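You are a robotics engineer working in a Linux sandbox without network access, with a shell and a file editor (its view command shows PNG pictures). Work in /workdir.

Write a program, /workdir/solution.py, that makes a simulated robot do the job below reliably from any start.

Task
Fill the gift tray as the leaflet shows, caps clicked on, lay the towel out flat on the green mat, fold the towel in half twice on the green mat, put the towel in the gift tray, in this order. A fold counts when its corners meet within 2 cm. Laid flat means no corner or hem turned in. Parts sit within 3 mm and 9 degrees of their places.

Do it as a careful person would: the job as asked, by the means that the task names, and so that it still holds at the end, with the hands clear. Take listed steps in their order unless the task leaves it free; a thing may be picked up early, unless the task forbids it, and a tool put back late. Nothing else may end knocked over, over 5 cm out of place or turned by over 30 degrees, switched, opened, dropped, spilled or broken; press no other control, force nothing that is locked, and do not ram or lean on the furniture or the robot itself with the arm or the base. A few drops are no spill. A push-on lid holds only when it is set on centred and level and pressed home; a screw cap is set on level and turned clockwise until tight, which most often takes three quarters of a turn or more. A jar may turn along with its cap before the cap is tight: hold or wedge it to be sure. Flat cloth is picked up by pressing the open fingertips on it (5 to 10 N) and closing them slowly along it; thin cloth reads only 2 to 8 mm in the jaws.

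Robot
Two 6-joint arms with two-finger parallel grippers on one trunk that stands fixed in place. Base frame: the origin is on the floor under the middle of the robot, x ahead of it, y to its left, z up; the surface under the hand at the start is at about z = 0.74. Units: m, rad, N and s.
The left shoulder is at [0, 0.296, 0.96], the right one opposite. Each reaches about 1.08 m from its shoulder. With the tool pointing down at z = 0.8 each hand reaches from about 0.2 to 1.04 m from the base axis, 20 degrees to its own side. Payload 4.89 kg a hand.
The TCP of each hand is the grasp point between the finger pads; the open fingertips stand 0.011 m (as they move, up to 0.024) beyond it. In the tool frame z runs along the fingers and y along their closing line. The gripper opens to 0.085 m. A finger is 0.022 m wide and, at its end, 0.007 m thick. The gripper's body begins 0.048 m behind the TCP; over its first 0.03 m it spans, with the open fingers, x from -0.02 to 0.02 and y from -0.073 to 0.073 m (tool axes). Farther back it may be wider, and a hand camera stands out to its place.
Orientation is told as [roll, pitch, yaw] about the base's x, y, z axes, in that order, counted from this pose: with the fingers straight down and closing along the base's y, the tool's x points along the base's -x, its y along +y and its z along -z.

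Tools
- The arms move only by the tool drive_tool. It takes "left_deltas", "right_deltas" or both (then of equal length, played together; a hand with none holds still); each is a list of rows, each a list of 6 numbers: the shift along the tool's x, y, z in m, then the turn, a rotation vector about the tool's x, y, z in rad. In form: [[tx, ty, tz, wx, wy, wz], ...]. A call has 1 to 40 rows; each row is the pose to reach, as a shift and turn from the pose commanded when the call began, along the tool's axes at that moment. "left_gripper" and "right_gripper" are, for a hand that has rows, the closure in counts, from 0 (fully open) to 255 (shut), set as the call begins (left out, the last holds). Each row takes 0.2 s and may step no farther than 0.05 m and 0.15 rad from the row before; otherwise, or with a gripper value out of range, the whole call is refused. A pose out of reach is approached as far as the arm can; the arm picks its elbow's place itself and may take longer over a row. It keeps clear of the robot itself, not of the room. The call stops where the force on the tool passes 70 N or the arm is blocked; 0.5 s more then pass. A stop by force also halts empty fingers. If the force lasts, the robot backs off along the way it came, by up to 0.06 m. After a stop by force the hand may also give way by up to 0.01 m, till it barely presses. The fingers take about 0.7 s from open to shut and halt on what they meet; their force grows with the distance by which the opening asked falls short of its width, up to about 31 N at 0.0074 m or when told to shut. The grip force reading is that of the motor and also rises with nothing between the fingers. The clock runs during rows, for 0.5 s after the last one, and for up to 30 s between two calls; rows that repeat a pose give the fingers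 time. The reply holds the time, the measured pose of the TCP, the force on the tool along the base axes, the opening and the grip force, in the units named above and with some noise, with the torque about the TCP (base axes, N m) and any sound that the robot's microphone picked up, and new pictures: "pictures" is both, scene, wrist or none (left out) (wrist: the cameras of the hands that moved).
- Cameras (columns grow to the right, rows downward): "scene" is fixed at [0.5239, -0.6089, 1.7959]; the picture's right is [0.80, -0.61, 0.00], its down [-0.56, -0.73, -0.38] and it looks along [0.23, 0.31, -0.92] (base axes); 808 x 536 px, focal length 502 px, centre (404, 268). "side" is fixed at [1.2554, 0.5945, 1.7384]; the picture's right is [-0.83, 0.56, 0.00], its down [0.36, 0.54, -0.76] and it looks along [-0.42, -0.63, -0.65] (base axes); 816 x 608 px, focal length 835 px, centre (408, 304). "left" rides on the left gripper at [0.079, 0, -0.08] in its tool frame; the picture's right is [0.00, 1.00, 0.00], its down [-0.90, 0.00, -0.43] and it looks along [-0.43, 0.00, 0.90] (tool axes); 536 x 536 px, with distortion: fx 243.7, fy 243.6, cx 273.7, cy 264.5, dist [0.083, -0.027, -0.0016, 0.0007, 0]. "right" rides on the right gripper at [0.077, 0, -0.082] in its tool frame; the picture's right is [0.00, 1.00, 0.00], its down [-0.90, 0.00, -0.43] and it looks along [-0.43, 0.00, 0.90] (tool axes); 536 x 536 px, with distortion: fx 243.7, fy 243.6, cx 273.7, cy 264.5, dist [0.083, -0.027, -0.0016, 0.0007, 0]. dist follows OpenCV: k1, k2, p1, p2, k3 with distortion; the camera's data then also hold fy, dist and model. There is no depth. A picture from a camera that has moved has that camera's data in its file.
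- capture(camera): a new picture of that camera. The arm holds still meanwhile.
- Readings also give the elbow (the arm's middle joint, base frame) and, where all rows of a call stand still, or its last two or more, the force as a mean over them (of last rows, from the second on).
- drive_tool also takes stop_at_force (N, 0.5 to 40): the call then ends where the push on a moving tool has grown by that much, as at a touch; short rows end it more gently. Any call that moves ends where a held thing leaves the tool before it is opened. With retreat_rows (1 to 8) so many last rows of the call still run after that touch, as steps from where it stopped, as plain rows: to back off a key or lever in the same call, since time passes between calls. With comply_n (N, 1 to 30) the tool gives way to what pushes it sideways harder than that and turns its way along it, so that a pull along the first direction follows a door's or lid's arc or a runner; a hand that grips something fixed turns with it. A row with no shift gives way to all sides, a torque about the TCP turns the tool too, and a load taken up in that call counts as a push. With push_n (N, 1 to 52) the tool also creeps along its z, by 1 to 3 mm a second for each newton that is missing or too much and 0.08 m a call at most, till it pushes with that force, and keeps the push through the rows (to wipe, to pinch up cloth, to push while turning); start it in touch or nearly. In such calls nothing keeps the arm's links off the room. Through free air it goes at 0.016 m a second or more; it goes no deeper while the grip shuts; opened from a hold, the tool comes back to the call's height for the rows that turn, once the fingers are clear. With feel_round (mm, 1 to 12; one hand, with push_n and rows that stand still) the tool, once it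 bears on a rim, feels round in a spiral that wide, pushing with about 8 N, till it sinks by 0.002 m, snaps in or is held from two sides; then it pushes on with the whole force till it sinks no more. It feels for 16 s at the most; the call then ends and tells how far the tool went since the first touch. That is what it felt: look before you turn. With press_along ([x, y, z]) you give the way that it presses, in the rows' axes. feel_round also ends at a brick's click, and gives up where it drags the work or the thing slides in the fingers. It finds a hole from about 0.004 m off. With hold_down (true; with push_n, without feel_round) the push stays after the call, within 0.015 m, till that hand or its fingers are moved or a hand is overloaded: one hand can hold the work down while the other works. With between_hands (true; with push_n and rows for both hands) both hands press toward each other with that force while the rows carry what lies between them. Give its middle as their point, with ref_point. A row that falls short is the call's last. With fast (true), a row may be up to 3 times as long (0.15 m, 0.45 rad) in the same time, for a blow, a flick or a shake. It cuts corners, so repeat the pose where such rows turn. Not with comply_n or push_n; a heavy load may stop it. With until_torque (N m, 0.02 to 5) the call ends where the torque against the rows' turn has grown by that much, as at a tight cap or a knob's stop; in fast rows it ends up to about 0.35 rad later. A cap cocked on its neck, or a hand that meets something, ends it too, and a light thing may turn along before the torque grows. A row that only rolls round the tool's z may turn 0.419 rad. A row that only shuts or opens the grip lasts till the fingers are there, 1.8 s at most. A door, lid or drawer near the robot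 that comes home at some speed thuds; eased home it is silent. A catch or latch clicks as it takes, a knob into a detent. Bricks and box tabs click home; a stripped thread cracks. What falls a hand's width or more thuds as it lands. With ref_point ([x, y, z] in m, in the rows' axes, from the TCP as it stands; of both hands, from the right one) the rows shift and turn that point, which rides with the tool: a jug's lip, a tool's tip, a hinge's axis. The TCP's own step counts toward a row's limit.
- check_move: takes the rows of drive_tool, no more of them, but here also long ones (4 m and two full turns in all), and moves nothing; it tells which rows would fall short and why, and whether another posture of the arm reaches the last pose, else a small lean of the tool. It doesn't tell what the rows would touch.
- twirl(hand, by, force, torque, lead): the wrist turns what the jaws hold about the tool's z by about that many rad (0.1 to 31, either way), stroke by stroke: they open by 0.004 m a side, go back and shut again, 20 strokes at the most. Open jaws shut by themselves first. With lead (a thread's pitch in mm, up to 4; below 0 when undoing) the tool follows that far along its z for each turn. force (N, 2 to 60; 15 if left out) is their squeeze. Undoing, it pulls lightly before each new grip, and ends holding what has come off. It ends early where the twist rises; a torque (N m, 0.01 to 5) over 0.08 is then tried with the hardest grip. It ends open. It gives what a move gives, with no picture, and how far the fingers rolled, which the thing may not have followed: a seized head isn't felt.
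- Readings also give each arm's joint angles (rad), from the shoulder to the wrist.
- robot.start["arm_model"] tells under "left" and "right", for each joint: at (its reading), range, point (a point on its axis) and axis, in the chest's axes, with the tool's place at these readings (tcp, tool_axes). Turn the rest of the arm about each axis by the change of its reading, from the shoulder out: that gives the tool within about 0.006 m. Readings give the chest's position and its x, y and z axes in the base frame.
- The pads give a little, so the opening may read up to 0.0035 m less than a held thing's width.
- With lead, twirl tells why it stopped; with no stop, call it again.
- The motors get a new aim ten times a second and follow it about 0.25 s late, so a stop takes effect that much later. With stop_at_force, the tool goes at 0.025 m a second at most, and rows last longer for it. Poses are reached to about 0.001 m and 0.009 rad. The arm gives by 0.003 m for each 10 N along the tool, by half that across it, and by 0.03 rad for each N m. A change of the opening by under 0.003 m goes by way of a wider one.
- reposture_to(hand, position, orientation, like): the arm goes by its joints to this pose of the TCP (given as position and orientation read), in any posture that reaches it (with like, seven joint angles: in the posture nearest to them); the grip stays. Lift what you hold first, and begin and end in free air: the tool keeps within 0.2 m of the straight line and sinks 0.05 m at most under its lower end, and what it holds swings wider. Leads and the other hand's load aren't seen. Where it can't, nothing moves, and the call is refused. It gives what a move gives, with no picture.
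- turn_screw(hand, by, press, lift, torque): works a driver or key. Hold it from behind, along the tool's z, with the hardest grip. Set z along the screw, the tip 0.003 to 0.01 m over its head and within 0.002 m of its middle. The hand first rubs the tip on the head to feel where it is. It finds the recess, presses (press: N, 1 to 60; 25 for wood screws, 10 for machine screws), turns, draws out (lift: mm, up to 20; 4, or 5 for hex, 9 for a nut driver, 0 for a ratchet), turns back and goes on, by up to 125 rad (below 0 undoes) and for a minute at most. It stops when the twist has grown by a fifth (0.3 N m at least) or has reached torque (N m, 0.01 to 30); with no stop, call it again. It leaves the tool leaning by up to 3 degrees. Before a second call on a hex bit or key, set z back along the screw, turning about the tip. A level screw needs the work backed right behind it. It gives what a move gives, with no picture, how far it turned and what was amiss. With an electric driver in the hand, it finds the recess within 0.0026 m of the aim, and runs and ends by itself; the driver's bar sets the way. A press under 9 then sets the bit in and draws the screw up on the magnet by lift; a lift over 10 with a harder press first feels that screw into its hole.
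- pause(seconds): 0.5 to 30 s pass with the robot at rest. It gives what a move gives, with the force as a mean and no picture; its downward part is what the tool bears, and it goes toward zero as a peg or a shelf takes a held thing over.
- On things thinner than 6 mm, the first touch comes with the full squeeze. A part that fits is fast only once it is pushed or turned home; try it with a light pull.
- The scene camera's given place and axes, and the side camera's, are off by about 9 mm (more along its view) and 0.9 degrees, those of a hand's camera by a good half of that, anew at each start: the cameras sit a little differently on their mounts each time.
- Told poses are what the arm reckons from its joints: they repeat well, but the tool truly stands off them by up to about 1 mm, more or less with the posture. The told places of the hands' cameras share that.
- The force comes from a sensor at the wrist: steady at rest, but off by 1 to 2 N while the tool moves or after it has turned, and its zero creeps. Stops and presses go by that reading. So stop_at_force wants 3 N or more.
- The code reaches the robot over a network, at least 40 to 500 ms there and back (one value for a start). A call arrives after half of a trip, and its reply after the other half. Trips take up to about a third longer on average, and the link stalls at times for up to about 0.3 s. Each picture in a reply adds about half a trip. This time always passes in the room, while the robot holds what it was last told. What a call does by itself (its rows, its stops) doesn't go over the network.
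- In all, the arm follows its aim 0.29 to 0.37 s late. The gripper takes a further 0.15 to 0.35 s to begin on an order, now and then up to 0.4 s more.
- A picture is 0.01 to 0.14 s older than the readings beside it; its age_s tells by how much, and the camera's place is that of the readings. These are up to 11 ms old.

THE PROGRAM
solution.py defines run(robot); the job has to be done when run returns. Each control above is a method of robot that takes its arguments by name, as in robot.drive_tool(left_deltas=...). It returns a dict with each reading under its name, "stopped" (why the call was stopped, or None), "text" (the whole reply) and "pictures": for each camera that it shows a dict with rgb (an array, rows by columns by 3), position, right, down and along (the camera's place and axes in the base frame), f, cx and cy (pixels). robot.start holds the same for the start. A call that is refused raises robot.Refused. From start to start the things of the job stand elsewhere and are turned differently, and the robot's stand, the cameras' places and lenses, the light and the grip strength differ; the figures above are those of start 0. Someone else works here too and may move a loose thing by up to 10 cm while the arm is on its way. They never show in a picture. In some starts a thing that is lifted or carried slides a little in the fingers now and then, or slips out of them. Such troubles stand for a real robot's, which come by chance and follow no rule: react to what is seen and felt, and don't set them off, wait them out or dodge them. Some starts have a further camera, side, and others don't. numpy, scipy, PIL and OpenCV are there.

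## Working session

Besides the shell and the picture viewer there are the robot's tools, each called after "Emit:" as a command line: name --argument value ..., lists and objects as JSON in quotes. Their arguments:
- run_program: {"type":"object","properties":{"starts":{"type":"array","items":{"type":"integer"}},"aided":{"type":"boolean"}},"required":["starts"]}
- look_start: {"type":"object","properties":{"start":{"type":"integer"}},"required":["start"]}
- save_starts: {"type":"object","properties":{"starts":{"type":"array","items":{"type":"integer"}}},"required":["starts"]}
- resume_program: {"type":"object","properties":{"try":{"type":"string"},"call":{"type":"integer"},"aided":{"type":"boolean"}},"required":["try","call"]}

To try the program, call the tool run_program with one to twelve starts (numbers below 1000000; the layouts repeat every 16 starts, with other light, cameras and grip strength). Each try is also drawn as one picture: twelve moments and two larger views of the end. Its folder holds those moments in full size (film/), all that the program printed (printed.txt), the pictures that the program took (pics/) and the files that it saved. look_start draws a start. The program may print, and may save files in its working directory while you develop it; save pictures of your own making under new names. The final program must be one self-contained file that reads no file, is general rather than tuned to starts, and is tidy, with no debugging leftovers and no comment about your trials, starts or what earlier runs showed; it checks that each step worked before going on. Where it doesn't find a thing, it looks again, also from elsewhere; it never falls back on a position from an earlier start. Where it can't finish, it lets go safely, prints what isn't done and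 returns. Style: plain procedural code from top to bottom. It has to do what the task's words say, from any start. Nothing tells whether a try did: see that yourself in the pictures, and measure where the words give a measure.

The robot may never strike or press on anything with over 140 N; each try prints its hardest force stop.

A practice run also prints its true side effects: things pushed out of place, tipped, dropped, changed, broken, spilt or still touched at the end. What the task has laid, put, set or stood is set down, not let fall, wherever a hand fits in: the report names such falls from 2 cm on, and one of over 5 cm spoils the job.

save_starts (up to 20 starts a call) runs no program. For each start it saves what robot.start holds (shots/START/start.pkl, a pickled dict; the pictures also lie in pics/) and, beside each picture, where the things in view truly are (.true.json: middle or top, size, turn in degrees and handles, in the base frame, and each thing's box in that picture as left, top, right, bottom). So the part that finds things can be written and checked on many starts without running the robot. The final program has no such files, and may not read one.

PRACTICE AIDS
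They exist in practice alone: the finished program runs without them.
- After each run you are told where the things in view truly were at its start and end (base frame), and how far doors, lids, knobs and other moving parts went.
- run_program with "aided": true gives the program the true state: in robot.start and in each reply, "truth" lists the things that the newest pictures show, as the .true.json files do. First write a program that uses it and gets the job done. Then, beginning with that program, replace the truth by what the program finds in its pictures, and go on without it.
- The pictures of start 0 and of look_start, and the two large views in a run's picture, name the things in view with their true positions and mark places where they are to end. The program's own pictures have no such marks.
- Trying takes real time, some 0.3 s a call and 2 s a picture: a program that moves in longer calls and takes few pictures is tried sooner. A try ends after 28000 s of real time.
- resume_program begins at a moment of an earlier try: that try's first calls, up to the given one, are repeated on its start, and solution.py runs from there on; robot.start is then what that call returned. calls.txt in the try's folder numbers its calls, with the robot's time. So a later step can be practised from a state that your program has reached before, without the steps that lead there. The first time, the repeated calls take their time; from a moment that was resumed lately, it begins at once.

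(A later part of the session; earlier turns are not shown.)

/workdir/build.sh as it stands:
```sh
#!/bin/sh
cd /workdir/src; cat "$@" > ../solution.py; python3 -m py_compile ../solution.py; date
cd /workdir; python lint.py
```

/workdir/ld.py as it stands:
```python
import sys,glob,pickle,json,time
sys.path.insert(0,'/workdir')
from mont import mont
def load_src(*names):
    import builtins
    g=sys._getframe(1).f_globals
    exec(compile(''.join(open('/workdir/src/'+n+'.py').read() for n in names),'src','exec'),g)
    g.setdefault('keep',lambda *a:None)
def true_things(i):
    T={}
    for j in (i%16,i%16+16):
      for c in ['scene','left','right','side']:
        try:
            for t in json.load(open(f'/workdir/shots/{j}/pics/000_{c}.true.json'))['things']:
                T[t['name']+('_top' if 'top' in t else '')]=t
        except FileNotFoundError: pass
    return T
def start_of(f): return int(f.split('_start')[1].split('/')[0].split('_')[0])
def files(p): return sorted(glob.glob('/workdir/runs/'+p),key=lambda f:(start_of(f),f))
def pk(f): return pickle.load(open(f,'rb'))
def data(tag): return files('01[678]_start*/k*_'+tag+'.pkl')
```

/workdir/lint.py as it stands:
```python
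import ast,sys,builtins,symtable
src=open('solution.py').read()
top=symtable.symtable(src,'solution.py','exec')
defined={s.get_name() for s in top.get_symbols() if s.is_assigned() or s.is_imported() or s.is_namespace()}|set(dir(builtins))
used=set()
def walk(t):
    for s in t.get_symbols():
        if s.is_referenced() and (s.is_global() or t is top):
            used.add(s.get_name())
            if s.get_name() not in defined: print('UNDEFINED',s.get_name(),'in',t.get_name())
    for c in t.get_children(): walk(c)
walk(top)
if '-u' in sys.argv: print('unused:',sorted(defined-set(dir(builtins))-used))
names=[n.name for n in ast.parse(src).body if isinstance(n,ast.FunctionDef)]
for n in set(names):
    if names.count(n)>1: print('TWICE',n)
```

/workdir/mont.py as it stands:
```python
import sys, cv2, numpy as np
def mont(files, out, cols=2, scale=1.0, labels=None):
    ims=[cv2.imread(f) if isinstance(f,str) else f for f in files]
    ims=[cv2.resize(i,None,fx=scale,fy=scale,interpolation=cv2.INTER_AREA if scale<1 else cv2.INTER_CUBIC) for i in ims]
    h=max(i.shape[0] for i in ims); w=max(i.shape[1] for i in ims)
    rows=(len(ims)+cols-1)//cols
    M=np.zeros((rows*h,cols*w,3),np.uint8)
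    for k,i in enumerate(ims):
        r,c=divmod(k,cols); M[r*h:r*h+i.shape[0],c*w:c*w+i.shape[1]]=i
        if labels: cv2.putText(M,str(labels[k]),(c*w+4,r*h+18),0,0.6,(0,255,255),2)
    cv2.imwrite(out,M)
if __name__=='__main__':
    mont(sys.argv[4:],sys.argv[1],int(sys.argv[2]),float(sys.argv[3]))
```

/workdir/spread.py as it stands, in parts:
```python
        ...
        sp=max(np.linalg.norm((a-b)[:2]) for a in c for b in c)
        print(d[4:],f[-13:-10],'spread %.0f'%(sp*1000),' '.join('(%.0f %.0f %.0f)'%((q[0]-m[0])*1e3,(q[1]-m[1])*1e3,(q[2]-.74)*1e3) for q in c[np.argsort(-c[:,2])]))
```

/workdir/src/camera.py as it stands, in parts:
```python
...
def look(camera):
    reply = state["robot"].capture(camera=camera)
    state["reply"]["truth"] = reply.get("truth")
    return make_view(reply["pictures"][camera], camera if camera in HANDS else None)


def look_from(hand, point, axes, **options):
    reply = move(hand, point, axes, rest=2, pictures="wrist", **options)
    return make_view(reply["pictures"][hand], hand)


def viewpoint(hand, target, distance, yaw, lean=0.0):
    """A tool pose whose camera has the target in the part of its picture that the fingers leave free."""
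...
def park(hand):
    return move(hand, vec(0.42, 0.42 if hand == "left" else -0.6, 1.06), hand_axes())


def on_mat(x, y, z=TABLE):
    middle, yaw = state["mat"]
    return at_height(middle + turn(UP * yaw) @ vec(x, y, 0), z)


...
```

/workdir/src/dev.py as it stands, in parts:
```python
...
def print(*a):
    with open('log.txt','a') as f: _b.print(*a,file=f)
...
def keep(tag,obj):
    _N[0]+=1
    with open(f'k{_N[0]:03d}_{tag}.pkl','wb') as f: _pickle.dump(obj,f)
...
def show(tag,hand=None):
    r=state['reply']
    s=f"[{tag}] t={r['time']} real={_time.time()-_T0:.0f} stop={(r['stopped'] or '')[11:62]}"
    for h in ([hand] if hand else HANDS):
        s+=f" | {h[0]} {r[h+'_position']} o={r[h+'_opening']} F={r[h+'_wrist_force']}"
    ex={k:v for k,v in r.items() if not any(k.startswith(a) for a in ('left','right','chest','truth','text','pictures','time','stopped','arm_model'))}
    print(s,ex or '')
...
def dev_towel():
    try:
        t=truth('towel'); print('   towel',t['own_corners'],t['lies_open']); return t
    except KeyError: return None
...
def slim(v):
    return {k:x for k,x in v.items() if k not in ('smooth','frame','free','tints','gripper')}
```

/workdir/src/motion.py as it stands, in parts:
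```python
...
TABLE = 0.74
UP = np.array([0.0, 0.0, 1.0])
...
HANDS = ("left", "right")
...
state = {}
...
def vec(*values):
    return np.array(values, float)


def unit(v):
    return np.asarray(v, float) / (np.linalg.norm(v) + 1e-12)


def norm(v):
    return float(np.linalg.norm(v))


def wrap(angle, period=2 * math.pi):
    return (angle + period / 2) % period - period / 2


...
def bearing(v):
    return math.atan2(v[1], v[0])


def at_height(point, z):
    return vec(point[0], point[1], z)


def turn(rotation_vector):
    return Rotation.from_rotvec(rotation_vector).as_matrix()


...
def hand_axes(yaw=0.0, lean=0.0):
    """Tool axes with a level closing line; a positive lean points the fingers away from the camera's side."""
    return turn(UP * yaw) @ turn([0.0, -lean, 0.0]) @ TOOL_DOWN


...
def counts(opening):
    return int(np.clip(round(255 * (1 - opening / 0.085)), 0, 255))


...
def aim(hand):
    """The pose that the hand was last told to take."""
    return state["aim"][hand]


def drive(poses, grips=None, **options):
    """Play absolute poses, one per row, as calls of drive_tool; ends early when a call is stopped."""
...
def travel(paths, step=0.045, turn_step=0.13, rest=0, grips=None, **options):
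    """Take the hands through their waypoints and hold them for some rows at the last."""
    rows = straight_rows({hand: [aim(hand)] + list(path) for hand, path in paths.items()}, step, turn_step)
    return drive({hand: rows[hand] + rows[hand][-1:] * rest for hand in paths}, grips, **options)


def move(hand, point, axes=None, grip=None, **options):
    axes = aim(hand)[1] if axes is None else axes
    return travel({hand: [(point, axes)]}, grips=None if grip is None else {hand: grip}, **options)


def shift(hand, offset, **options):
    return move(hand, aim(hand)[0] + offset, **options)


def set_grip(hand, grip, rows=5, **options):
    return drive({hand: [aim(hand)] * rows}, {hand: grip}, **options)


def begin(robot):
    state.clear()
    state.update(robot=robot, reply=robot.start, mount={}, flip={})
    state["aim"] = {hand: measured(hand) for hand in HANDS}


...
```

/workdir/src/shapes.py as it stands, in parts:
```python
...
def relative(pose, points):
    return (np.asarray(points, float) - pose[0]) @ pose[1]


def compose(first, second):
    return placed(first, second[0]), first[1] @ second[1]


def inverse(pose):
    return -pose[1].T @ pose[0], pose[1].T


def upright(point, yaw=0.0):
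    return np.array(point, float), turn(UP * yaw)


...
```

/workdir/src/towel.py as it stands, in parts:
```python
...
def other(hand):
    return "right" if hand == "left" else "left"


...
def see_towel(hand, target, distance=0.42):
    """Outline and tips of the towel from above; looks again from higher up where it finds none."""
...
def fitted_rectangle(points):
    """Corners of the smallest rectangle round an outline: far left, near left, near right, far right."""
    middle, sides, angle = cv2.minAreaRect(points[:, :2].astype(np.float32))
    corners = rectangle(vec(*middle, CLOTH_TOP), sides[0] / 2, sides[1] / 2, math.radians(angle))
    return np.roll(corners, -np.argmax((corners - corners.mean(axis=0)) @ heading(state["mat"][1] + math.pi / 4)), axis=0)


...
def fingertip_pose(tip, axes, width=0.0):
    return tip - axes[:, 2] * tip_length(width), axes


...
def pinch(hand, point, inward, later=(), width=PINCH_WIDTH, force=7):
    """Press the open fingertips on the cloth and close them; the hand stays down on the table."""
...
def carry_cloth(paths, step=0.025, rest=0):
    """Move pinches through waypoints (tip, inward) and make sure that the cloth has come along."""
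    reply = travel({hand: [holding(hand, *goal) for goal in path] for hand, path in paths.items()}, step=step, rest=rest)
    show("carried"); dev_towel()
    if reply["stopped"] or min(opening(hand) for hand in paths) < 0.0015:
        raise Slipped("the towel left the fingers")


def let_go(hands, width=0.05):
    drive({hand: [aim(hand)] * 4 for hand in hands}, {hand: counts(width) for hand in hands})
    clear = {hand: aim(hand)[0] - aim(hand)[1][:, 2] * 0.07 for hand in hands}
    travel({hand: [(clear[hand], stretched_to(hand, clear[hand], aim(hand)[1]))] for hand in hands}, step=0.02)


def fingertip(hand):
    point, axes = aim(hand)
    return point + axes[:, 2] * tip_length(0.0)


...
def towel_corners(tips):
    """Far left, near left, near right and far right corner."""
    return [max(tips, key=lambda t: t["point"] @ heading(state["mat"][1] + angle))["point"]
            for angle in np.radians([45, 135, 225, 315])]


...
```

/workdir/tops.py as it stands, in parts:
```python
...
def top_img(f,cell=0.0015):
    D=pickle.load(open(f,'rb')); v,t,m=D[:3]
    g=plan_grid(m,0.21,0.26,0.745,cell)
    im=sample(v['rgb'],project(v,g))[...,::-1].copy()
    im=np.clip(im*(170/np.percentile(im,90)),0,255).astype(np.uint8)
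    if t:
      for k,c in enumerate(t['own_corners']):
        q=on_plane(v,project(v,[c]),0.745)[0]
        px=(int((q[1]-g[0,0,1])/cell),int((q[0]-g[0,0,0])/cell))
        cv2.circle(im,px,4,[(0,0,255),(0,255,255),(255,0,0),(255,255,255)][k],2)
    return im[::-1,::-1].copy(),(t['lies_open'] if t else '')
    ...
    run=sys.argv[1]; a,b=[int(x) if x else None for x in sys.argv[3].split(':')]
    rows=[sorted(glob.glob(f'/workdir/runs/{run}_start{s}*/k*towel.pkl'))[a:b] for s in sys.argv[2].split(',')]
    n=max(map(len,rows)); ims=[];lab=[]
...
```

```bash
cd /workdir && cat > rs.py <<'E'
# rs.py RUN marker_regex index : writes src/rs.py (mat+mounts keyed by robot time) and prints resume call numbers
import sys,re,glob,numpy as np
run,pat,idx=sys.argv[1],sys.argv[2],int(sys.argv[3]); off=int(sys.argv[4]) if len(sys.argv)>4 else 0
T={}
for d in sorted(glob.glob(f'runs/{run}_start*')):
    log=open(d+'/log.txt').read()
    cal={h:np.array([float(x) for x in m.split()]) for h,m in re.findall(r'calib (left|right) \[([^\]]*)\]',log)}
    ts=[float(t) for t in re.findall(r'\['+pat+r'[^\]]*\] t=([0-9.]+)',log)]
    calls=[(int(a),float(b)) for a,b in re.findall(r'^(\d+) ([0-9.]+) s',open(d+'/calls.txt').read(),re.M)]
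    try: t=ts[idx]
    except IndexError: continue
    k=min(range(len(calls)),key=lambda i:abs(calls[i][1]-t))+off
    print(d[5:],calls[k])
    T[round(calls[k][1],1)]=(int(re.findall(r'start(\d+)',d)[0]),{h:[float(x) for x in c] for h,c in cal.items()})
old={}
try: exec(open('src/rs.py').read().split('def ')[0],old)
except FileNotFoundError: pass
T={**old.get('_RS',{}),**T}
open('src/rs.py','w').write('\n_RS=%r\n'%T+'''def dev_resume(robot):
    begin(robot)
    t=min(_RS,key=lambda t:abs(t-robot.start['time']))
    state['start'],cal=_RS[t]
    state['layout']=state['start']%16
    state['mount']={h:np.array(c[:6]) for h,c in cal.items()}
    state['mat']=at_height(cal['right'][6:9],TABLE),cal['right'][9]
    print('resume',t,robot.start['time'],state['start'])
''')
E
python rs.py 013 pinched -2 -3
cat > src/e7.py <<'E'

def peek(hand, point, tag):
    view = look_from(hand, *viewpoint(hand, point, 0.2, 0.0, 0.7), grip=0)
    keep("peek", (slim(view), dev_towel(), point))

def fold_over(hand, corners, width, inset, tilt, sweep, along_share=0.5):
    """corners: moving far, moving near, fixed near, fixed far"""
    across = unit(corners[0] - corners[1])
    fixed_across = unit(corners[3] - corners[2])
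    start = corners[1] + (corners[0] - corners[1]) * along_share
    end = corners[2] + (corners[3] - corners[2]) * along_share
    way = unit(end - start)
    start, end = start + way * inset, end - way * inset
    pinch(hand, start, bearing(across), width=width)
    path = []
    leg = end - start
    for s in np.linspace(0.1, 1.0, 10):
        tip = at_height(start + leg * s, TABLE + 0.02 + 0.3 * norm(leg) * math.sin(math.pi * s ** 0.8))
        ridge = bearing(across) + s * wrap(bearing(fixed_across) - bearing(across))
        axes = turn(np.cross(UP, way) * tilt * s) @ hand_axes(ridge + state["flip"][hand])
        path.append(fingertip_pose(tip, axes))
    travel({hand: path}, step=0.02, rest=2)
    show("folded"); dev_towel()
    keep("peek", (slim(look(other(hand))), dev_towel(), end))
    set_grip(hand, counts(0.04), rows=4)
    keep("peek", (slim(look(other(hand))), dev_towel(), end))
    if sweep:
        shift(hand, way * sweep + UP * 0.006, step=0.01)
    move(hand, aim(hand)[0] - aim(hand)[1][:, 2] * 0.07, step=0.02)
    keep("peek", (slim(look(other(hand))), dev_towel(), end))

def run(robot):
    dev_resume(robot)
    V = {9: (0.05, 0.03, 0.35, 0.0), 11: (0.05, 0.03, 0.6, 0.03), 13: (0.045, 0.024, 0.35, 0.03)}[state["start"]]
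    points, tips = see_towel("right", on_mat(-0.05, 0))
    c = towel_corners(tips)
    print(np.round(c, 4))
    middle = (c[2] + c[3]) / 2
    move("right", *viewpoint("right", middle + vec(0.06, 0.03, 0), 0.3, 0.0, 1.0))
    fold_over("left", c, *V)
    park("left")
    see_towel("right", on_mat(-0.05, -0.1), 0.36)
E
./build.sh motion.py camera.py towel.py dev.py rs.py e7.py
```

```text
013_start10 (103, 317.1)
013_start11 (85, 236.6)
013_start12 (144, 439.7)
013_start13 (79, 243.8)
013_start14 (132, 386.5)
013_start15 (85, 232.8)
013_start8 (79, 222.5)
013_start9 (85, 260.2)
UNDEFINED middle_of in dev_compare
UNDEFINED tilt_of in dev_compare
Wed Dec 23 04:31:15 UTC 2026
```

```bash
cd /workdir && python - <<'E'
s=open('src/e7.py').read()
s=s.replace('look(other(hand))','look(hand)').replace('fold_over("left"','fold_over("right"')
s=s.replace('''    middle = (c[2] + c[3]) / 2
    move("right", *viewpoint("right", middle + vec(0.06, 0.03, 0), 0.3, 0.0, 1.0))
''','').replace('''    park("left")
    see_towel("right", on_mat(-0.05, -0.1), 0.36)''','''    peek("right", (c[2] + c[3]) / 2, "")
    see_towel("right", on_mat(-0.05, -0.1), 0.36)''')
open('src/e7.py','w').write(s)
E
./build.sh motion.py camera.py shapes.py towel.py dev.py rs.py e7.py
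```

```text
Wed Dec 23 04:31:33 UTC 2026
```

Emit:
resume_program --try "013_start9" --call 85 --aided true

```text
start 9: the program ran to its end; ended at 290 s after 13 calls; force stops 0; side effects: none; picture: runs/025_start9/film.png
truly, at the start (base frame, m): cork insert middle [0.856, -0.736, 0.762], turned -150.0 degrees; mist bottle middle [0.671, -0.598, 0.791], turned -3.0 degrees; balm tin middle [0.617, -0.568, 0.767], turned 59.0 degrees; gift case middle [0.987, -0.568, 0.749], turned 160.0 degrees; gift card middle [0.637, -0.635, 0.777], turned -180.0 degrees; mist cap middle [0.59, -0.638, 0.753], turned -82.0 degrees; balm lid middle [0.702, -0.754, 0.746], turned 153.0 degrees; towel middle [0.815, -0.017, 0.76], its own corners [[0.709, -0.053, 0.757], [0.699, 0.033, 0.743], [0.747, 0.031, 0.752], [0.891, -0.101, 0.746]], 26% lying open; green mat top [0.775, -0.04, 0.74], turned 90.0 degrees; gift tray top [0.753, -0.395, 0.746], turned -90.0 degrees; gift board middle [0.785, -0.6, 0.75], turned -180.0 degrees
truly, at the end (base frame, m): cork insert middle [0.856, -0.736, 0.762], turned -150.0 degrees; mist bottle middle [0.671, -0.598, 0.791], turned -3.0 degrees; balm tin middle [0.617, -0.568, 0.767], turned 59.0 degrees; gift case middle [0.987, -0.568, 0.749], turned 160.0 degrees; gift card middle [0.637, -0.635, 0.777], turned -180.0 degrees; mist cap middle [0.59, -0.638, 0.753], turned -82.0 degrees; balm lid middle [0.702, -0.754, 0.746], turned 153.0 degrees; towel middle [0.714, -0.153, 0.753], its own corners [[0.764, -0.248, 0.77], [0.77, -0.27, 0.757], [0.781, -0.244, 0.747], [0.772, -0.246, 0.743]], 27% lying open; green mat top [0.775, -0.04, 0.74], turned 90.0 degrees; gift tray top [0.753, -0.395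, 0.746], turned -90.0 degrees; gift tray middle [0.785, -0.395, 0.752], turned -90.0 degrees; gift leaflet middle [1.082, -0.249, 0.873], turned -90.0 degrees
```

Emit:
resume_program --try "013_start11" --call 85 --aided true

```text
start 11: the program ran to its end; ended at 264 s after 14 calls; force stops 0; side effects: none; picture: runs/026_start11/film.png
truly, at the start (base frame, m): cork insert middle [0.909, -0.732, 0.763], turned -82.0 degrees; mist bottle middle [0.769, -0.582, 0.791], turned -145.0 degrees; balm tin middle [0.812, -0.735, 0.756], turned 88.0 degrees; gift case middle [0.916, -0.545, 0.76], turned -49.0 degrees; gift card middle [0.712, -0.65, 0.777], turned -175.0 degrees; mist cap middle [1.043, -0.599, 0.756], turned -27.0 degrees; balm lid middle [0.7, -0.59, 0.757], turned -97.0 degrees; towel middle [0.808, -0.038, 0.761], its own corners [[0.73, -0.099, 0.773], [0.678, -0.036, 0.743], [0.732, -0.021, 0.754], [0.894, -0.12, 0.743]], 29% lying open; green mat top [0.825, -0.04, 0.74], turned 90.0 degrees; gift tray top [0.803, -0.395, 0.746], turned -90.0 degrees
truly, at the end (base frame, m): cork insert middle [0.909, -0.732, 0.763], turned -82.0 degrees; mist bottle middle [0.769, -0.582, 0.791], turned -145.0 degrees; balm tin middle [0.812, -0.735, 0.756], turned 88.0 degrees; gift case middle [0.916, -0.545, 0.76], turned -49.0 degrees; gift card middle [0.712, -0.65, 0.777], turned -175.0 degrees; mist cap middle [1.043, -0.599, 0.756], turned -27.0 degrees; balm lid middle [0.7, -0.59, 0.757], turned -97.0 degrees; towel middle [0.768, -0.199, 0.754], its own corners [[0.824, -0.289, 0.775], [0.827, -0.304, 0.782], [0.834, -0.29, 0.753], [0.827, -0.293, 0.745]], 26% lying open; green mat top [0.825, -0.04,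 0.74], turned 90.0 degrees; gift tray top [0.803, -0.395, 0.746], turned -90.0 degrees; gift tray middle [0.835, -0.395, 0.752], turned -90.0 degrees; gift leaflet middle [1.135, -0.282, 0.873], turned -93.0 degrees
```

Emit:
resume_program --try "013_start13" --call 79 --aided true

```text
start 13: the program ran to its end; ended at 275 s after 14 calls; force stops 0; side effects: none; picture: runs/027_start13/film.png
truly, at the start (base frame, m): cork insert middle [0.942, -0.686, 0.767], turned 3.0 degrees; mist bottle middle [0.752, -0.677, 0.791], turned -134.0 degrees; balm tin middle [0.804, -0.752, 0.756], turned 9.0 degrees; gift case middle [0.694, -0.602, 0.76], turned -19.0 degrees; gift card middle [0.62, -0.683, 0.777], turned 178.0 degrees; mist cap middle [0.648, -0.77, 0.751], turned -24.0 degrees; balm lid middle [0.781, -0.605, 0.757], turned 81.0 degrees; towel middle [0.787, -0.021, 0.761], its own corners [[0.695, -0.04, 0.772], [0.674, 0.039, 0.743], [0.737, 0.04, 0.749], [0.83, -0.132, 0.749]], 27% lying open; green mat top [0.775, -0.09, 0.74], turned 90.0 degrees; gift tray top [0.753, -0.445, 0.746], turned -90.0 degrees
truly, at the end (base frame, m): cork insert middle [0.942, -0.686, 0.767], turned 3.0 degrees; mist bottle middle [0.752, -0.677, 0.791], turned -134.0 degrees; balm tin middle [0.804, -0.752, 0.756], turned 9.0 degrees; gift case middle [0.694, -0.602, 0.76], turned -19.0 degrees; gift card middle [0.62, -0.683, 0.777], turned 178.0 degrees; mist cap middle [0.648, -0.77, 0.751], turned -24.0 degrees; balm lid middle [0.781, -0.605, 0.757], turned 81.0 degrees; towel middle [0.713, -0.211, 0.752], its own corners [[0.77, -0.303, 0.769], [0.779, -0.32, 0.764], [0.778, -0.304, 0.753], [0.771, -0.305, 0.743]],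 27% lying open; green mat top [0.775, -0.09, 0.74], turned 90.0 degrees; gift tray top [0.753, -0.445, 0.746], turned -90.0 degrees; gift leaflet middle [1.082, -0.261, 0.873], turned -91.0 degrees; gift tray middle [0.785, -0.445, 0.752], turned -90.0 degrees
```

```bash
cd /workdir; ls runs | tail -4
```

```text
024_start11
025_start9
026_start11
027_start13
```

```bash
cd /workdir && cat > pe.py <<'E'
# pe.py RUN1,RUN2.. scale : montage of peek pictures + last top view
from ld import *
import sys,cv2,numpy as np
import tops
ims=[];lab=[];n=0
for r in sys.argv[1].split(','):
  for d in sorted(glob.glob(f'runs/{r}_start*')):
    fs=sorted(glob.glob(d+'/k*peek.pkl')+glob.glob(d+'/k*towel.pkl'))[int(sys.argv[3]) if len(sys.argv)>3 else 0:]
    n=max(n,len(fs))
    for f in fs:
        v,t=pk(f)[:2]
        if 'peek' in f:
            im=v['rgb'][...,::-1]; im=np.clip(im*(170/np.percentile(im,90)),0,255).astype(np.uint8)[150:450,110:430]
        else: im=tops.top_img(f)[0]
        ims.append(im); lab.append(d[5:].replace('start','')+' '+f[-13:-10])
        if t:
            c=np.array(t['own_corners']); m=c[np.argmin(c[:,2])]
            print(lab[-1],'spread %.0f'%(1e3*max(np.linalg.norm((a-b)[:2]) for a in c for b in c)),' '.join('(%.0f %.0f %.0f)'%((q[0]-m[0])*1e3,(q[1]-m[1])*1e3,(q[2]-.74)*1e3) for q in c))
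mont(ims,'v/a.png',n,float(sys.argv[2]),lab)
E
python pe.py 025,026,027 0.8; grep -h pinched runs/02[567]*/log.txt
```

```text
025_9 001 spread 418 (0 0 3) (7 1 9) (7 -415 7) (-1 -417 3)
025_9 k00 spread 51 (-10 47 29) (-9 50 43) (9 2 7) (0 0 3)
025_9 k00 spread 21 (-8 2 37) (-4 -15 41) (9 2 7) (0 0 3)
025_9 k00 spread 28 (-8 -2 30) (-2 -24 17) (9 2 7) (0 0 3)
025_9 k00 spread 28 (-8 -2 30) (-2 -24 17) (9 2 7) (0 0 3)
025_9 006 spread 28 (-8 -2 30) (-2 -24 17) (9 2 7) (0 0 3)
026_11 001 spread 417 (0 0 3) (5 0 10) (5 -415 17) (-1 -417 4)
026_11 k00 spread 51 (-6 49 29) (-3 51 42) (6 3 18) (0 0 5)
026_11 k00 spread 22 (-3 3 33) (-1 -18 30) (8 2 11) (0 0 4)
026_11 k00 spread 16 (-3 4 35) (0 -11 42) (7 3 13) (0 0 5)
026_11 k00 spread 16 (-3 4 35) (0 -11 42) (7 3 13) (0 0 5)
026_11 006 spread 16 (-3 4 35) (0 -11 42) (7 3 13) (0 0 5)
027_13 001 spread 418 (0 0 3) (9 1 8) (13 -417 14) (6 -417 3)
027_13 k00 spread 55 (-6 53 31) (-4 53 45) (7 0 15) (0 0 3)
027_13 k00 spread 53 (-3 53 41) (6 29 55) (8 1 15) (0 0 3)
027_13 k00 spread 19 (-1 2 29) (8 -15 24) (7 1 13) (0 0 3)
027_13 k00 spread 19 (-1 2 29) (8 -15 24) (7 1 13) (0 0 3)
027_13 006 spread 19 (-1 2 29) (8 -15 24) (7 1 13) (0 0 3)
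[pinched] t=269.6 real=635 stop= | r [0.7096, 0.1464, 0.7695] o=0.0099 F=[-1.3, -0.1, 7.9] 
[pinched] t=244.9 real=711 stop= | r [0.7582, 0.1414, 0.7708] o=0.0088 F=[-1.1, 1.0, 7.2] 
[pinched] t=253.1 real=885 stop= | r [0.7024, 0.1017, 0.77] o=0.0076 F=[0.4, -1.2, 7.4] 
```

View /workdir/v/a.png

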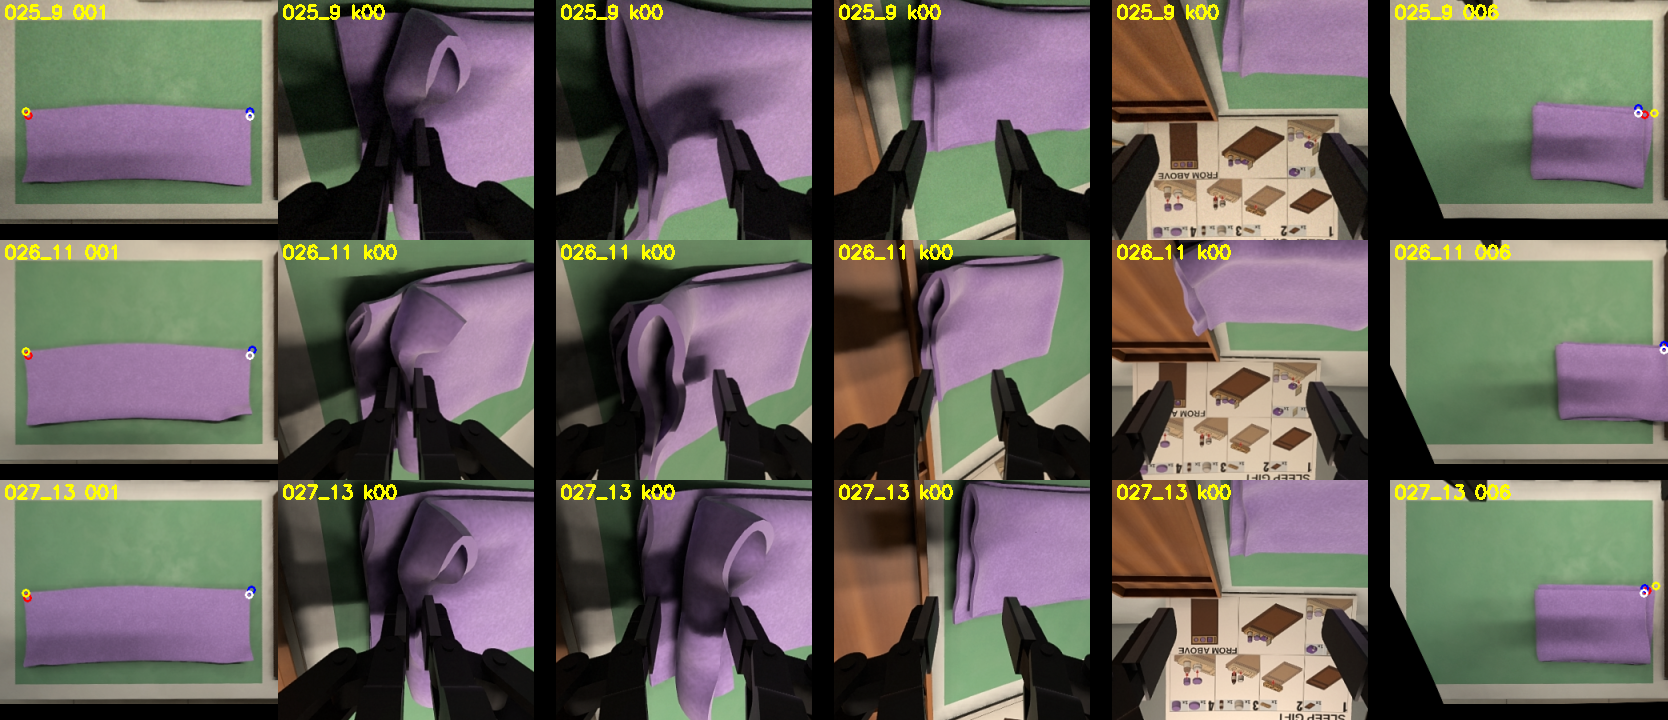

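```bash
cd /workdir && cat runs/026_start11/log.txt | cut -c1-220; cat runs/026_start11/calls.txt | tail -15
```

```text
resume 236.6 236.6 11
   towel [[0.818, 0.169, 0.743], [0.823, 0.169, 0.75], [0.823, -0.246, 0.757], [0.817, -0.248, 0.744]] 0.5
[[ 0.8231  0.1717  0.743 ]
 [ 0.6878  0.1699  0.743 ]
 [ 0.7074 -0.2507  0.743 ]
 [ 0.826  -0.251   0.743 ]]
[pinched] t=244.9 real=711 stop= | r [0.7582, 0.1414, 0.7708] o=0.0088 F=[-1.1, 1.0, 7.2] 
[folded] t=252.5 real=764 stop= | l [0.4199, 0.4192, 1.0585] o=0.0348 F=[0.3, 0.5, 1.6] | r [0.7652, -0.2347, 0.7769] o=0.008 F=[-1.3, 2.6, 4.3] 
   towel [[0.82, -0.205, 0.769], [0.823, -0.203, 0.782], [0.832, -0.251, 0.758], [0.826, -0.254, 0.745]] 0.24
   towel [[0.82, -0.205, 0.769], [0.823, -0.203, 0.782], [0.832, -0.251, 0.758], [0.826, -0.254, 0.745]] 0.24
   towel [[0.823, -0.258, 0.773], [0.825, -0.279, 0.77], [0.834, -0.259, 0.751], [0.826, -0.261, 0.744]] 0.26
   towel [[0.824, -0.289, 0.775], [0.827, -0.304, 0.782], [0.834, -0.29, 0.753], [0.827, -0.293, 0.745]] 0.26
   towel [[0.824, -0.289, 0.775], [0.827, -0.304, 0.782], [0.834, -0.29, 0.753], [0.827, -0.293, 0.745]] 0.26
   towel [[0.824, -0.289, 0.775], [0.827, -0.304, 0.782], [0.834, -0.29, 0.753], [0.827, -0.293, 0.745]] 0.26
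85 236.6 s drive_tool
86 237.9 s drive_tool
87 240.5 s drive_tool
88 242.2 s drive_tool
89 244.9 s drive_tool
90 245.8 s drive_tool
91 252.5 s drive_tool
92 252.5 s capture
93 255.6 s drive_tool
94 255.7 s capture
95 257.2 s drive_tool
96 258.7 s drive_tool
97 258.7 s capture
98 261.4 s drive_tool
99 263.8 s drive_tool
```

```bash
cd /workdir && cat > src/e7.py <<'E'

def peek(hand, point):
    keep("peek", (slim(look(hand)), dev_towel(), point))

def fold_over(hand, corners, width, inset, tilt, short, along_share=0.5):
    """corners: moving far, moving near, fixed near, fixed far"""
    across = unit(corners[0] - corners[1])
    fixed_across = unit(corners[3] - corners[2])
    way = unit(corners[3] - corners[0])
    start = corners[0] - across * 0.14 * (1 - along_share) + way * inset
    end = corners[3] - fixed_across * 0.14 * (1 - along_share) - way * (inset + short)
    pinch(hand, start, bearing(across), width=width)
    path = []
    leg = end - start
    for a in np.linspace(0.1, 1.0, 12):
        s = (1 - math.cos(math.pi * a)) / 2 * 0.6 + 0.4 * a
        tip = at_height(start + leg * s, TABLE + 0.028 + 0.11 * math.sin(math.pi * a))
        ridge = bearing(across) + s * wrap(bearing(fixed_across) - bearing(across))
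        axes = turn(np.cross(UP, way) * tilt * s) @ hand_axes(ridge + state["flip"][hand])
        path.append(fingertip_pose(tip, axes))
    travel({hand: path}, step=0.02, rest=2)
    show("folded")
    set_grip(hand, counts(0.045), rows=4)
    peek(hand, end)
    shift(hand, way * 0.045 + UP * 0.006, step=0.01)
    move(hand, aim(hand)[0] + UP * 0.07, step=0.02)

def unpinch(hand, width, floor):
    move(hand, *fingertip_pose(at_height(fingertip(hand), floor), aim(hand)[1]), step=0.005, stop_at_force=3)
    show("touched")
    set_grip(hand, counts(width), rows=6, push_n=2)
    show("opened")
    peek(hand, None)
    shift(hand, UP * 0.08, step=0.02)

def taco(points, goal, width):
    c = fitted_rectangle(points)
    along = bearing(c[0] - c[3])
    final = state["mat"][1]
    pinch("right", c.mean(axis=0), along, later=[final], width=width)
    carry_cloth({"right": [(at_height(fingertip("right"), TABLE + 0.13), along)]}, step=0.015)
    peek("right", None)
    carry_cloth({"right": [(goal + UP * 0.13, final), (goal + UP * 0.03, final)]}, step=0.02)
    unpinch("right", width, goal[2])

def by_end(points, goal, width, inset, side):
    c = fitted_rectangle(points)
    across, inward = unit(c[3] - c[2]), unit(c[0] - c[3])
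    point = c[3] - across * side + inward * inset
    ridge = bearing(across)
    final = state["mat"][1] + math.pi / 2
    pinch("right", point, ridge, later=[final], width=width)
    carry_cloth({"right": [(at_height(point + inward * 0.04, TABLE + 0.1), ridge), (at_height(point + inward * 0.14, TABLE + 0.22), ridge)]}, step=0.02)
    peek("right", None)
    end = goal + vec(0.105 - inset, 0.07 - side, 0)
    carry_cloth({"right": [(end + vec(-0.24, 0, 0.22), final)]}, rest=3)
    carry_cloth({"right": [(end + vec(-0.21, 0, 0.17), final), (end + vec(-0.06, 0, 0.06), final), (end + UP * 0.03, final)]}, step=0.02)
    unpinch("right", width, goal[2])

def run(robot):
    dev_resume(robot)
    V = {9: (0.05, 0.03, 0.35, 0.008), 11: (0.05, 0.03, 0.35, 0.008, 0.65), 13: (0.045, 0.024, 0.35, 0.008)}[state["start"]]
    points, tips = see_towel("right", on_mat(-0.05, 0))
    c = towel_corners(tips)
    if state["start"] == 11: c = fitted_rectangle(points); c[0] = towel_corners(tips)[0]; c[3] = towel_corners(tips)[3]
    fold_over("right", c, *V)
    points, tips = see_towel("right", on_mat(-0.05, -0.1), 0.36)
    goal = on_mat(0.01 - 0.032, -0.355, 0.746)
    if state["start"] == 9: taco(points, goal, 0.075)
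    if state["start"] == 11: by_end(points, goal, 0.06, 0.045, 0.05)
    if state["start"] == 13: taco(points, goal, 0.055)
    view = look_from("right", *viewpoint("right", goal, 0.36, 0.0), grip=0)
    keep("towel", (view, dev_towel(), goal, None))
E
./build.sh motion.py camera.py shapes.py towel.py dev.py rs.py e7.py
```

```text
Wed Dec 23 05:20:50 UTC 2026
```

Emit:
resume_program --try "013_start9" --call 85 --aided true

```text
start 9: the program ran to its end; ended at 313 s after 23 calls; force stops 0; side effects: none; picture: runs/028_start9/film.png
truly, at the start (base frame, m): cork insert middle [0.856, -0.736, 0.762], turned -150.0 degrees; mist bottle middle [0.671, -0.598, 0.791], turned -3.0 degrees; balm tin middle [0.617, -0.568, 0.767], turned 59.0 degrees; gift case middle [0.987, -0.568, 0.749], turned 160.0 degrees; gift card middle [0.637, -0.635, 0.777], turned -180.0 degrees; mist cap middle [0.59, -0.638, 0.753], turned -82.0 degrees; balm lid middle [0.702, -0.754, 0.746], turned 153.0 degrees; towel middle [0.815, -0.017, 0.76], its own corners [[0.709, -0.053, 0.757], [0.699, 0.033, 0.743], [0.747, 0.031, 0.752], [0.891, -0.101, 0.746]], 26% lying open; green mat top [0.775, -0.04, 0.74], turned 90.0 degrees; gift tray top [0.753, -0.395, 0.746], turned -90.0 degrees; gift board middle [0.785, -0.6, 0.75], turned -180.0 degrees
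truly, at the end (base frame, m): cork insert middle [0.856, -0.736, 0.762], turned -150.0 degrees; mist bottle middle [0.671, -0.598, 0.791], turned -3.0 degrees; balm tin middle [0.617, -0.568, 0.767], turned 59.0 degrees; gift case middle [0.987, -0.568, 0.749], turned 160.0 degrees; gift card middle [0.637, -0.635, 0.777], turned -180.0 degrees; mist cap middle [0.59, -0.638, 0.753], turned -82.0 degrees; balm lid middle [0.702, -0.754, 0.746], turned 153.0 degrees; towel middle [0.759, -0.405, 0.766], its own corners [[0.661, -0.465, 0.764], [0.677, -0.412, 0.749], [0.7, -0.414, 0.755], [0.738, -0.446, 0.748]], 22% lying open; green mat top [0.775, -0.04, 0.74], turned 90.0 degrees; gift tray top [0.753, -0.395, 0.746], turned -90.0 degrees; gift tray middle [0.785, -0.395, 0.752], turned -90.0 degrees; gift board middle [0.785, -0.6, 0.75], turned -180.0 degrees; gift leaflet middle [1.082, -0.249, 0.873], turned -90.0 degrees
```

Emit:
resume_program --try "013_start11" --call 85 --aided true

```text
start 11: the program ran to its end; ended at 289 s after 24 calls; force stops 0; side effects: none; picture: runs/029_start11/film.png
truly, at the start (base frame, m): cork insert middle [0.909, -0.732, 0.763], turned -82.0 degrees; mist bottle middle [0.769, -0.582, 0.791], turned -145.0 degrees; balm tin middle [0.812, -0.735, 0.756], turned 88.0 degrees; gift case middle [0.916, -0.545, 0.76], turned -49.0 degrees; gift card middle [0.712, -0.65, 0.777], turned -175.0 degrees; mist cap middle [1.043, -0.599, 0.756], turned -27.0 degrees; balm lid middle [0.7, -0.59, 0.757], turned -97.0 degrees; towel middle [0.808, -0.038, 0.761], its own corners [[0.73, -0.099, 0.773], [0.678, -0.036, 0.743], [0.732, -0.021, 0.754], [0.894, -0.12, 0.743]], 29% lying open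; green mat top [0.825, -0.04, 0.74], turned 90.0 degrees; gift tray top [0.803, -0.395, 0.746], turned -90.0 degrees
truly, at the end (base frame, m): cork insert middle [0.909, -0.732, 0.763], turned -82.0 degrees; mist bottle middle [0.769, -0.582, 0.791], turned -145.0 degrees; balm tin middle [0.812, -0.735, 0.756], turned 88.0 degrees; gift case middle [0.916, -0.545, 0.76], turned -49.0 degrees; gift card middle [0.712, -0.65, 0.777], turned -175.0 degrees; mist cap middle [1.043, -0.599, 0.756], turned -27.0 degrees; balm lid middle [0.7, -0.59, 0.757], turned -97.0 degrees; towel middle [0.792, -0.387, 0.76], its own corners [[0.903, -0.34, 0.775], [0.883, -0.336, 0.749], [0.871, -0.327, 0.754], [0.862, -0.324, 0.751]], 26% lying open; green mat top [0.825, -0.04, 0.74], turned 90.0 degrees; gift tray top [0.803, -0.395, 0.746], turned -90.0 degrees; gift tray middle [0.835, -0.395, 0.752], turned -90.0 degrees; gift board middle [0.856, -0.603, 0.75], turned -175.0 degrees; gift leaflet middle [1.135, -0.282, 0.873], turned -93.0 degrees
```

Emit:
resume_program --try "013_start13" --call 79 --aided true

```text
start 13: the program ran to its end; ended at 298 s after 23 calls; force stops 0; side effects: none; picture: runs/030_start13/film.png
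truly, at the start (base frame, m): cork insert middle [0.942, -0.686, 0.767], turned 3.0 degrees; mist bottle middle [0.752, -0.677, 0.791], turned -134.0 degrees; balm tin middle [0.804, -0.752, 0.756], turned 9.0 degrees; gift case middle [0.694, -0.602, 0.76], turned -19.0 degrees; gift card middle [0.62, -0.683, 0.777], turned 178.0 degrees; mist cap middle [0.648, -0.77, 0.751], turned -24.0 degrees; balm lid middle [0.781, -0.605, 0.757], turned 81.0 degrees; towel middle [0.787, -0.021, 0.761], its own corners [[0.695, -0.04, 0.772], [0.674, 0.039, 0.743], [0.737, 0.04, 0.749], [0.83, -0.132, 0.749]], 27% lying open; green mat top [0.775, -0.09, 0.74], turned 90.0 degrees; gift tray top [0.753, -0.445, 0.746], turned -90.0 degrees
truly, at the end (base frame, m): cork insert middle [0.942, -0.686, 0.767], turned 3.0 degrees; mist bottle middle [0.752, -0.677, 0.791], turned -134.0 degrees; balm tin middle [0.804, -0.752, 0.756], turned 9.0 degrees; gift case middle [0.694, -0.602, 0.76], turned -19.0 degrees; gift card middle [0.62, -0.683, 0.777], turned 178.0 degrees; mist cap middle [0.648, -0.77, 0.751], turned -24.0 degrees; balm lid middle [0.781, -0.605, 0.757], turned 81.0 degrees; towel middle [0.752, -0.437, 0.767], its own corners [[0.65, -0.503, 0.764], [0.669, -0.494, 0.751], [0.694, -0.465, 0.749], [0.762, -0.319, 0.766]], 25% lying open; green mat top [0.775, -0.09, 0.74], turned 90.0 degrees; gift tray top [0.753, -0.445, 0.746], turned -90.0 degrees; gift tray middle [0.785, -0.445, 0.752], turned -90.0 degrees; gift board middle [0.769, -0.654, 0.75], turned 178.0 degrees; gift leaflet middle [1.082, -0.261, 0.873], turned -91.0 degrees
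```

```bash
cd /workdir; python pe.py 028,029,030 0.9 1; grep -hE "pinched|touched|opened" runs/02[89]*/log.txt runs/030*/log.txt | sed 's/| l.*| r/r/'
```

```text
028_9 k00 spread 58 (-3 35 45) (0 -23 41) (9 2 7) (0 0 3)
028_9 003 spread 37 (-5 -11 30) (0 -34 9) (9 2 7) (0 0 3)
028_9 k00 spread 62 (-12 -44 85) (-31 -54 55) (-32 -18 55) (0 0 34)
028_9 k00 spread 80 (-77 -20 24) (-62 34 9) (-38 31 16) (0 0 8)
028_9 006 spread 79 (-77 -19 24) (-61 34 9) (-38 32 15) (0 0 8)
029_11 k00 spread 36 (-12 -7 40) (-8 -29 50) (8 3 11) (0 0 3)
029_11 003 spread 50 (-12 -19 25) (-10 -44 4) (8 3 10) (0 0 3)
029_11 k00 spread 32 (-4 32 252) (0 0 200) (18 24 202) (12 20 204)
029_11 k00 spread 29 (1 -10 59) (0 0 9) (-12 7 15) (-20 10 10)
029_11 006 spread 44 (20 -4 35) (0 0 9) (-12 9 14) (-21 12 11)
030_13 k00 spread 63 (-4 33 44) (3 -30 36) (8 1 12) (0 0 3)
030_13 003 spread 36 (-4 -18 25) (4 -35 5) (8 1 8) (0 0 3)
030_13 k00 spread 44 (-15 8 86) (-20 -10 62) (-41 17 56) (0 0 4)
030_13 k00 spread 214 (-16 -8 28) (0 0 9) (26 29 9) (94 175 27)
030_13 006 spread 215 (-44 -38 24) (-25 -29 11) (0 0 9) (68 146 26)
[pinched] t=269.6 real=30 stop= | r [0.7064, 0.1453, 0.7702] o=0.0093 F=[-0.2, 0.0, 6.3] 
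[pinched] t=295.2 real=138 stop= | r [0.7112, -0.1431, 0.7774] o=0.0147 F=[0.2, 1.8, 7.9] 
[touched] t=305.5 real=206 stop=row 3 (right hand): the force on the tool changed b r [0.7524, -0.3952, 0.7955] o=0.0128 F=[-0.3, -0.2, 2.8] 
[opened] t=308.2 real=220 stop= r [0.7515, -0.3948, 0.7905] o=0.0755 F=[0.0, -0.1, 0.2] 
[pinched] t=245.5 real=19 stop= | r [0.776, 0.1421, 0.7709] o=0.008 F=[-1.1, 0.1, 6.9] 
[pinched] t=267.6 real=68 stop= | r [0.7847, -0.2267, 0.7779] o=0.0104 F=[0.7, 1.3, 7.4] 
[touched] t=281.3 real=121 stop=row 4 (right hand): the force on the tool changed b r [0.8617, -0.3752, 0.792] o=0.0092 F=[0.4, -0.1, 2.0] 
[opened] t=283.8 real=129 stop= r [0.8614, -0.3753, 0.7881] o=0.0604 F=[1.0, -0.1, 0.2] 
[pinched] t=253.1 real=20 stop= | r [0.7007, 0.1019, 0.7704] o=0.0076 F=[0.6, -1.5, 7.2] 
[pinched] t=279.4 real=106 stop= | r [0.7102, -0.1983, 0.7776] o=0.0128 F=[-2.1, -0.6, 7.8] 
[touched] t=289.9 real=152 stop=row 3 (right hand): the force on the tool changed b r [0.7519, -0.4445, 0.7957] o=0.0108 F=[0.2, 0.0, 4.2] 
[opened] t=292.6 real=166 stop= r [0.7508, -0.4445, 0.7925] o=0.0552 F=[0.2, 0.1, 1.0] 
```

View /workdir/v/a.png

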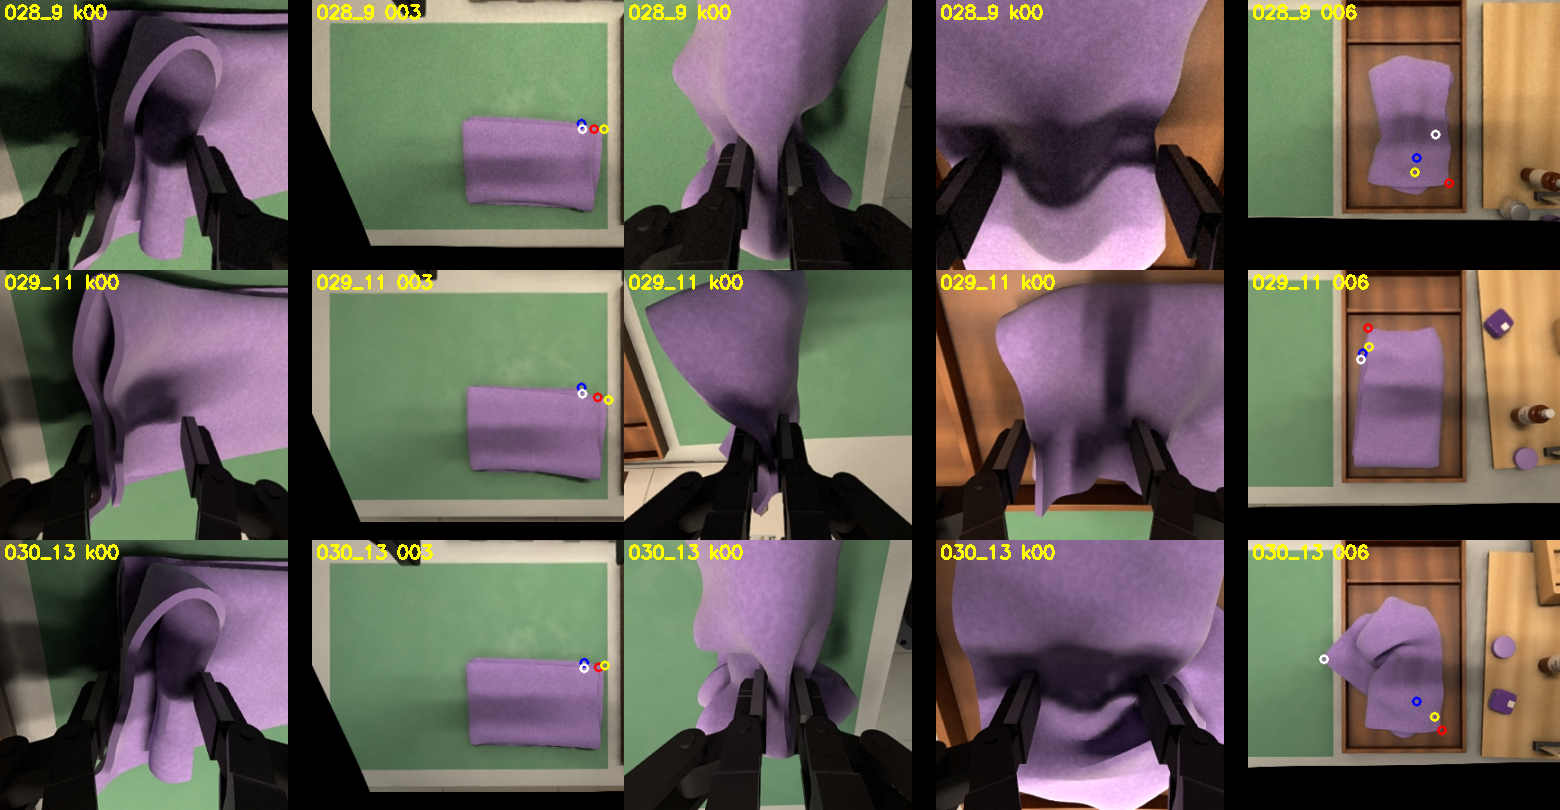

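```bash
cd /workdir
cat > src/e8.py <<'E'

def peek(hand, point=None):
    keep("peek", (slim(look(hand)), dev_towel(), point))

def pinch_together(tips, axes, width):
    for hand in tips:
        travel({hand: [fingertip_pose(at_height(tips[hand], TABLE + z), axes[hand], width) for z in (0.09, 0.022)]},
               grips={hand: counts(width)})
        show("over")
    for hand in tips:
        move(hand, *fingertip_pose(at_height(tips[hand], TABLE - 0.005), axes[hand], width), step=0.004, stop_at_force=4)
    drive({hand: [aim(hand)] * 4 for hand in tips}, {hand: 255 for hand in tips}, push_n=7)
    show("pinched")

def carry_rigid(held, frames, step=0.02, rest=0):
    reply = travel({hand: [compose(frame, held[hand]) for frame in frames] for hand in held}, step=step, rest=rest)
    show("carried"); dev_towel()

def frame_at(x, y, z, yaw, tilt=0.0):
    return on_mat(x, y, TABLE + z), turn([0, -tilt, 0]) @ turn(UP * (yaw + state["mat"][1]))

def fold_pair(points, tips, way, width):
    c = towel_corners(tips)
    along = unit(c[0] - c[3]); across = np.cross(along, UP)
    middle = (c[0] + c[3]) / 2
    cut = points[np.abs((points - middle) @ along) < 0.004]
    depth = (cut - middle) @ across
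    far, near = middle + across * (depth.max() - 0.02), middle + across * (depth.min() + 0.017)
    yaw = bearing(across)
    axes = {"right": hand_axes(yaw + math.pi, 0.2), "left": hand_axes(yaw, 0.35)}
    pinch_together({"right": far, "left": near}, axes, width)
    frame = upright(at_height((far + near) / 2, TABLE), yaw)
    held = {hand: compose(inverse(frame), fingertip_pose(at_height(p, TABLE), axes[hand])) for hand, p in (("right", far), ("left", near))}
    carry_rigid(held, [raised(frame, 0.012), raised(frame, 0.25)])
    peek("left")
    x0, y0 = relative(upright(*state["mat"]), frame[0])[:2]
    x1 = 0.15 if way < 0 else -0.2
    q = -math.pi / 2
    carry_rigid(held, [frame_at(x0 + (x1 - x0) * s, y0, 0.25, q * min(1, 1.5 * s)) for s in np.linspace(0.1, 1, 10)], rest=4)
    if way < 0:
        carry_rigid(held, [frame_at(0.13, y0, 0.2, q), frame_at(-0.06, y0, 0.06, q, 0.5), frame_at(-0.14, y0, 0.025, q, 0.7), frame_at(-0.14, y0, 0.02, q, 0.7)])
    else:
        carry_rigid(held, [frame_at(-0.17, y0, 0.2, q), frame_at(0.02, y0, 0.06, q), frame_at(0.08, y0, 0.025, q), frame_at(0.08, y0, 0.016, q)])
    peek("left")
    let_go(HANDS, 0.035)
    travel({hand: [(aim(hand)[0] + vec(0, side * 0.1, 0.04), aim(hand)[1])] for hand, side in zip(HANDS, (1, -1))})

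def raised(pose, height):
    return pose[0] + UP * height, pose[1]

def run(robot):
    dev_resume(robot)
    way = {9: -1, 11: 1, 13: -1}[state["start"]]
    points, tips = see_towel("right", on_mat(-0.05, 0))
    fold_pair(points, tips, way, 0.055)
    park("left")
    points, tips = see_towel("right", on_mat(-0.04, 0), 0.38)
E
./build.sh motion.py camera.py shapes.py towel.py dev.py rs.py e8.py
```

```text
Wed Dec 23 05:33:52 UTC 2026
```

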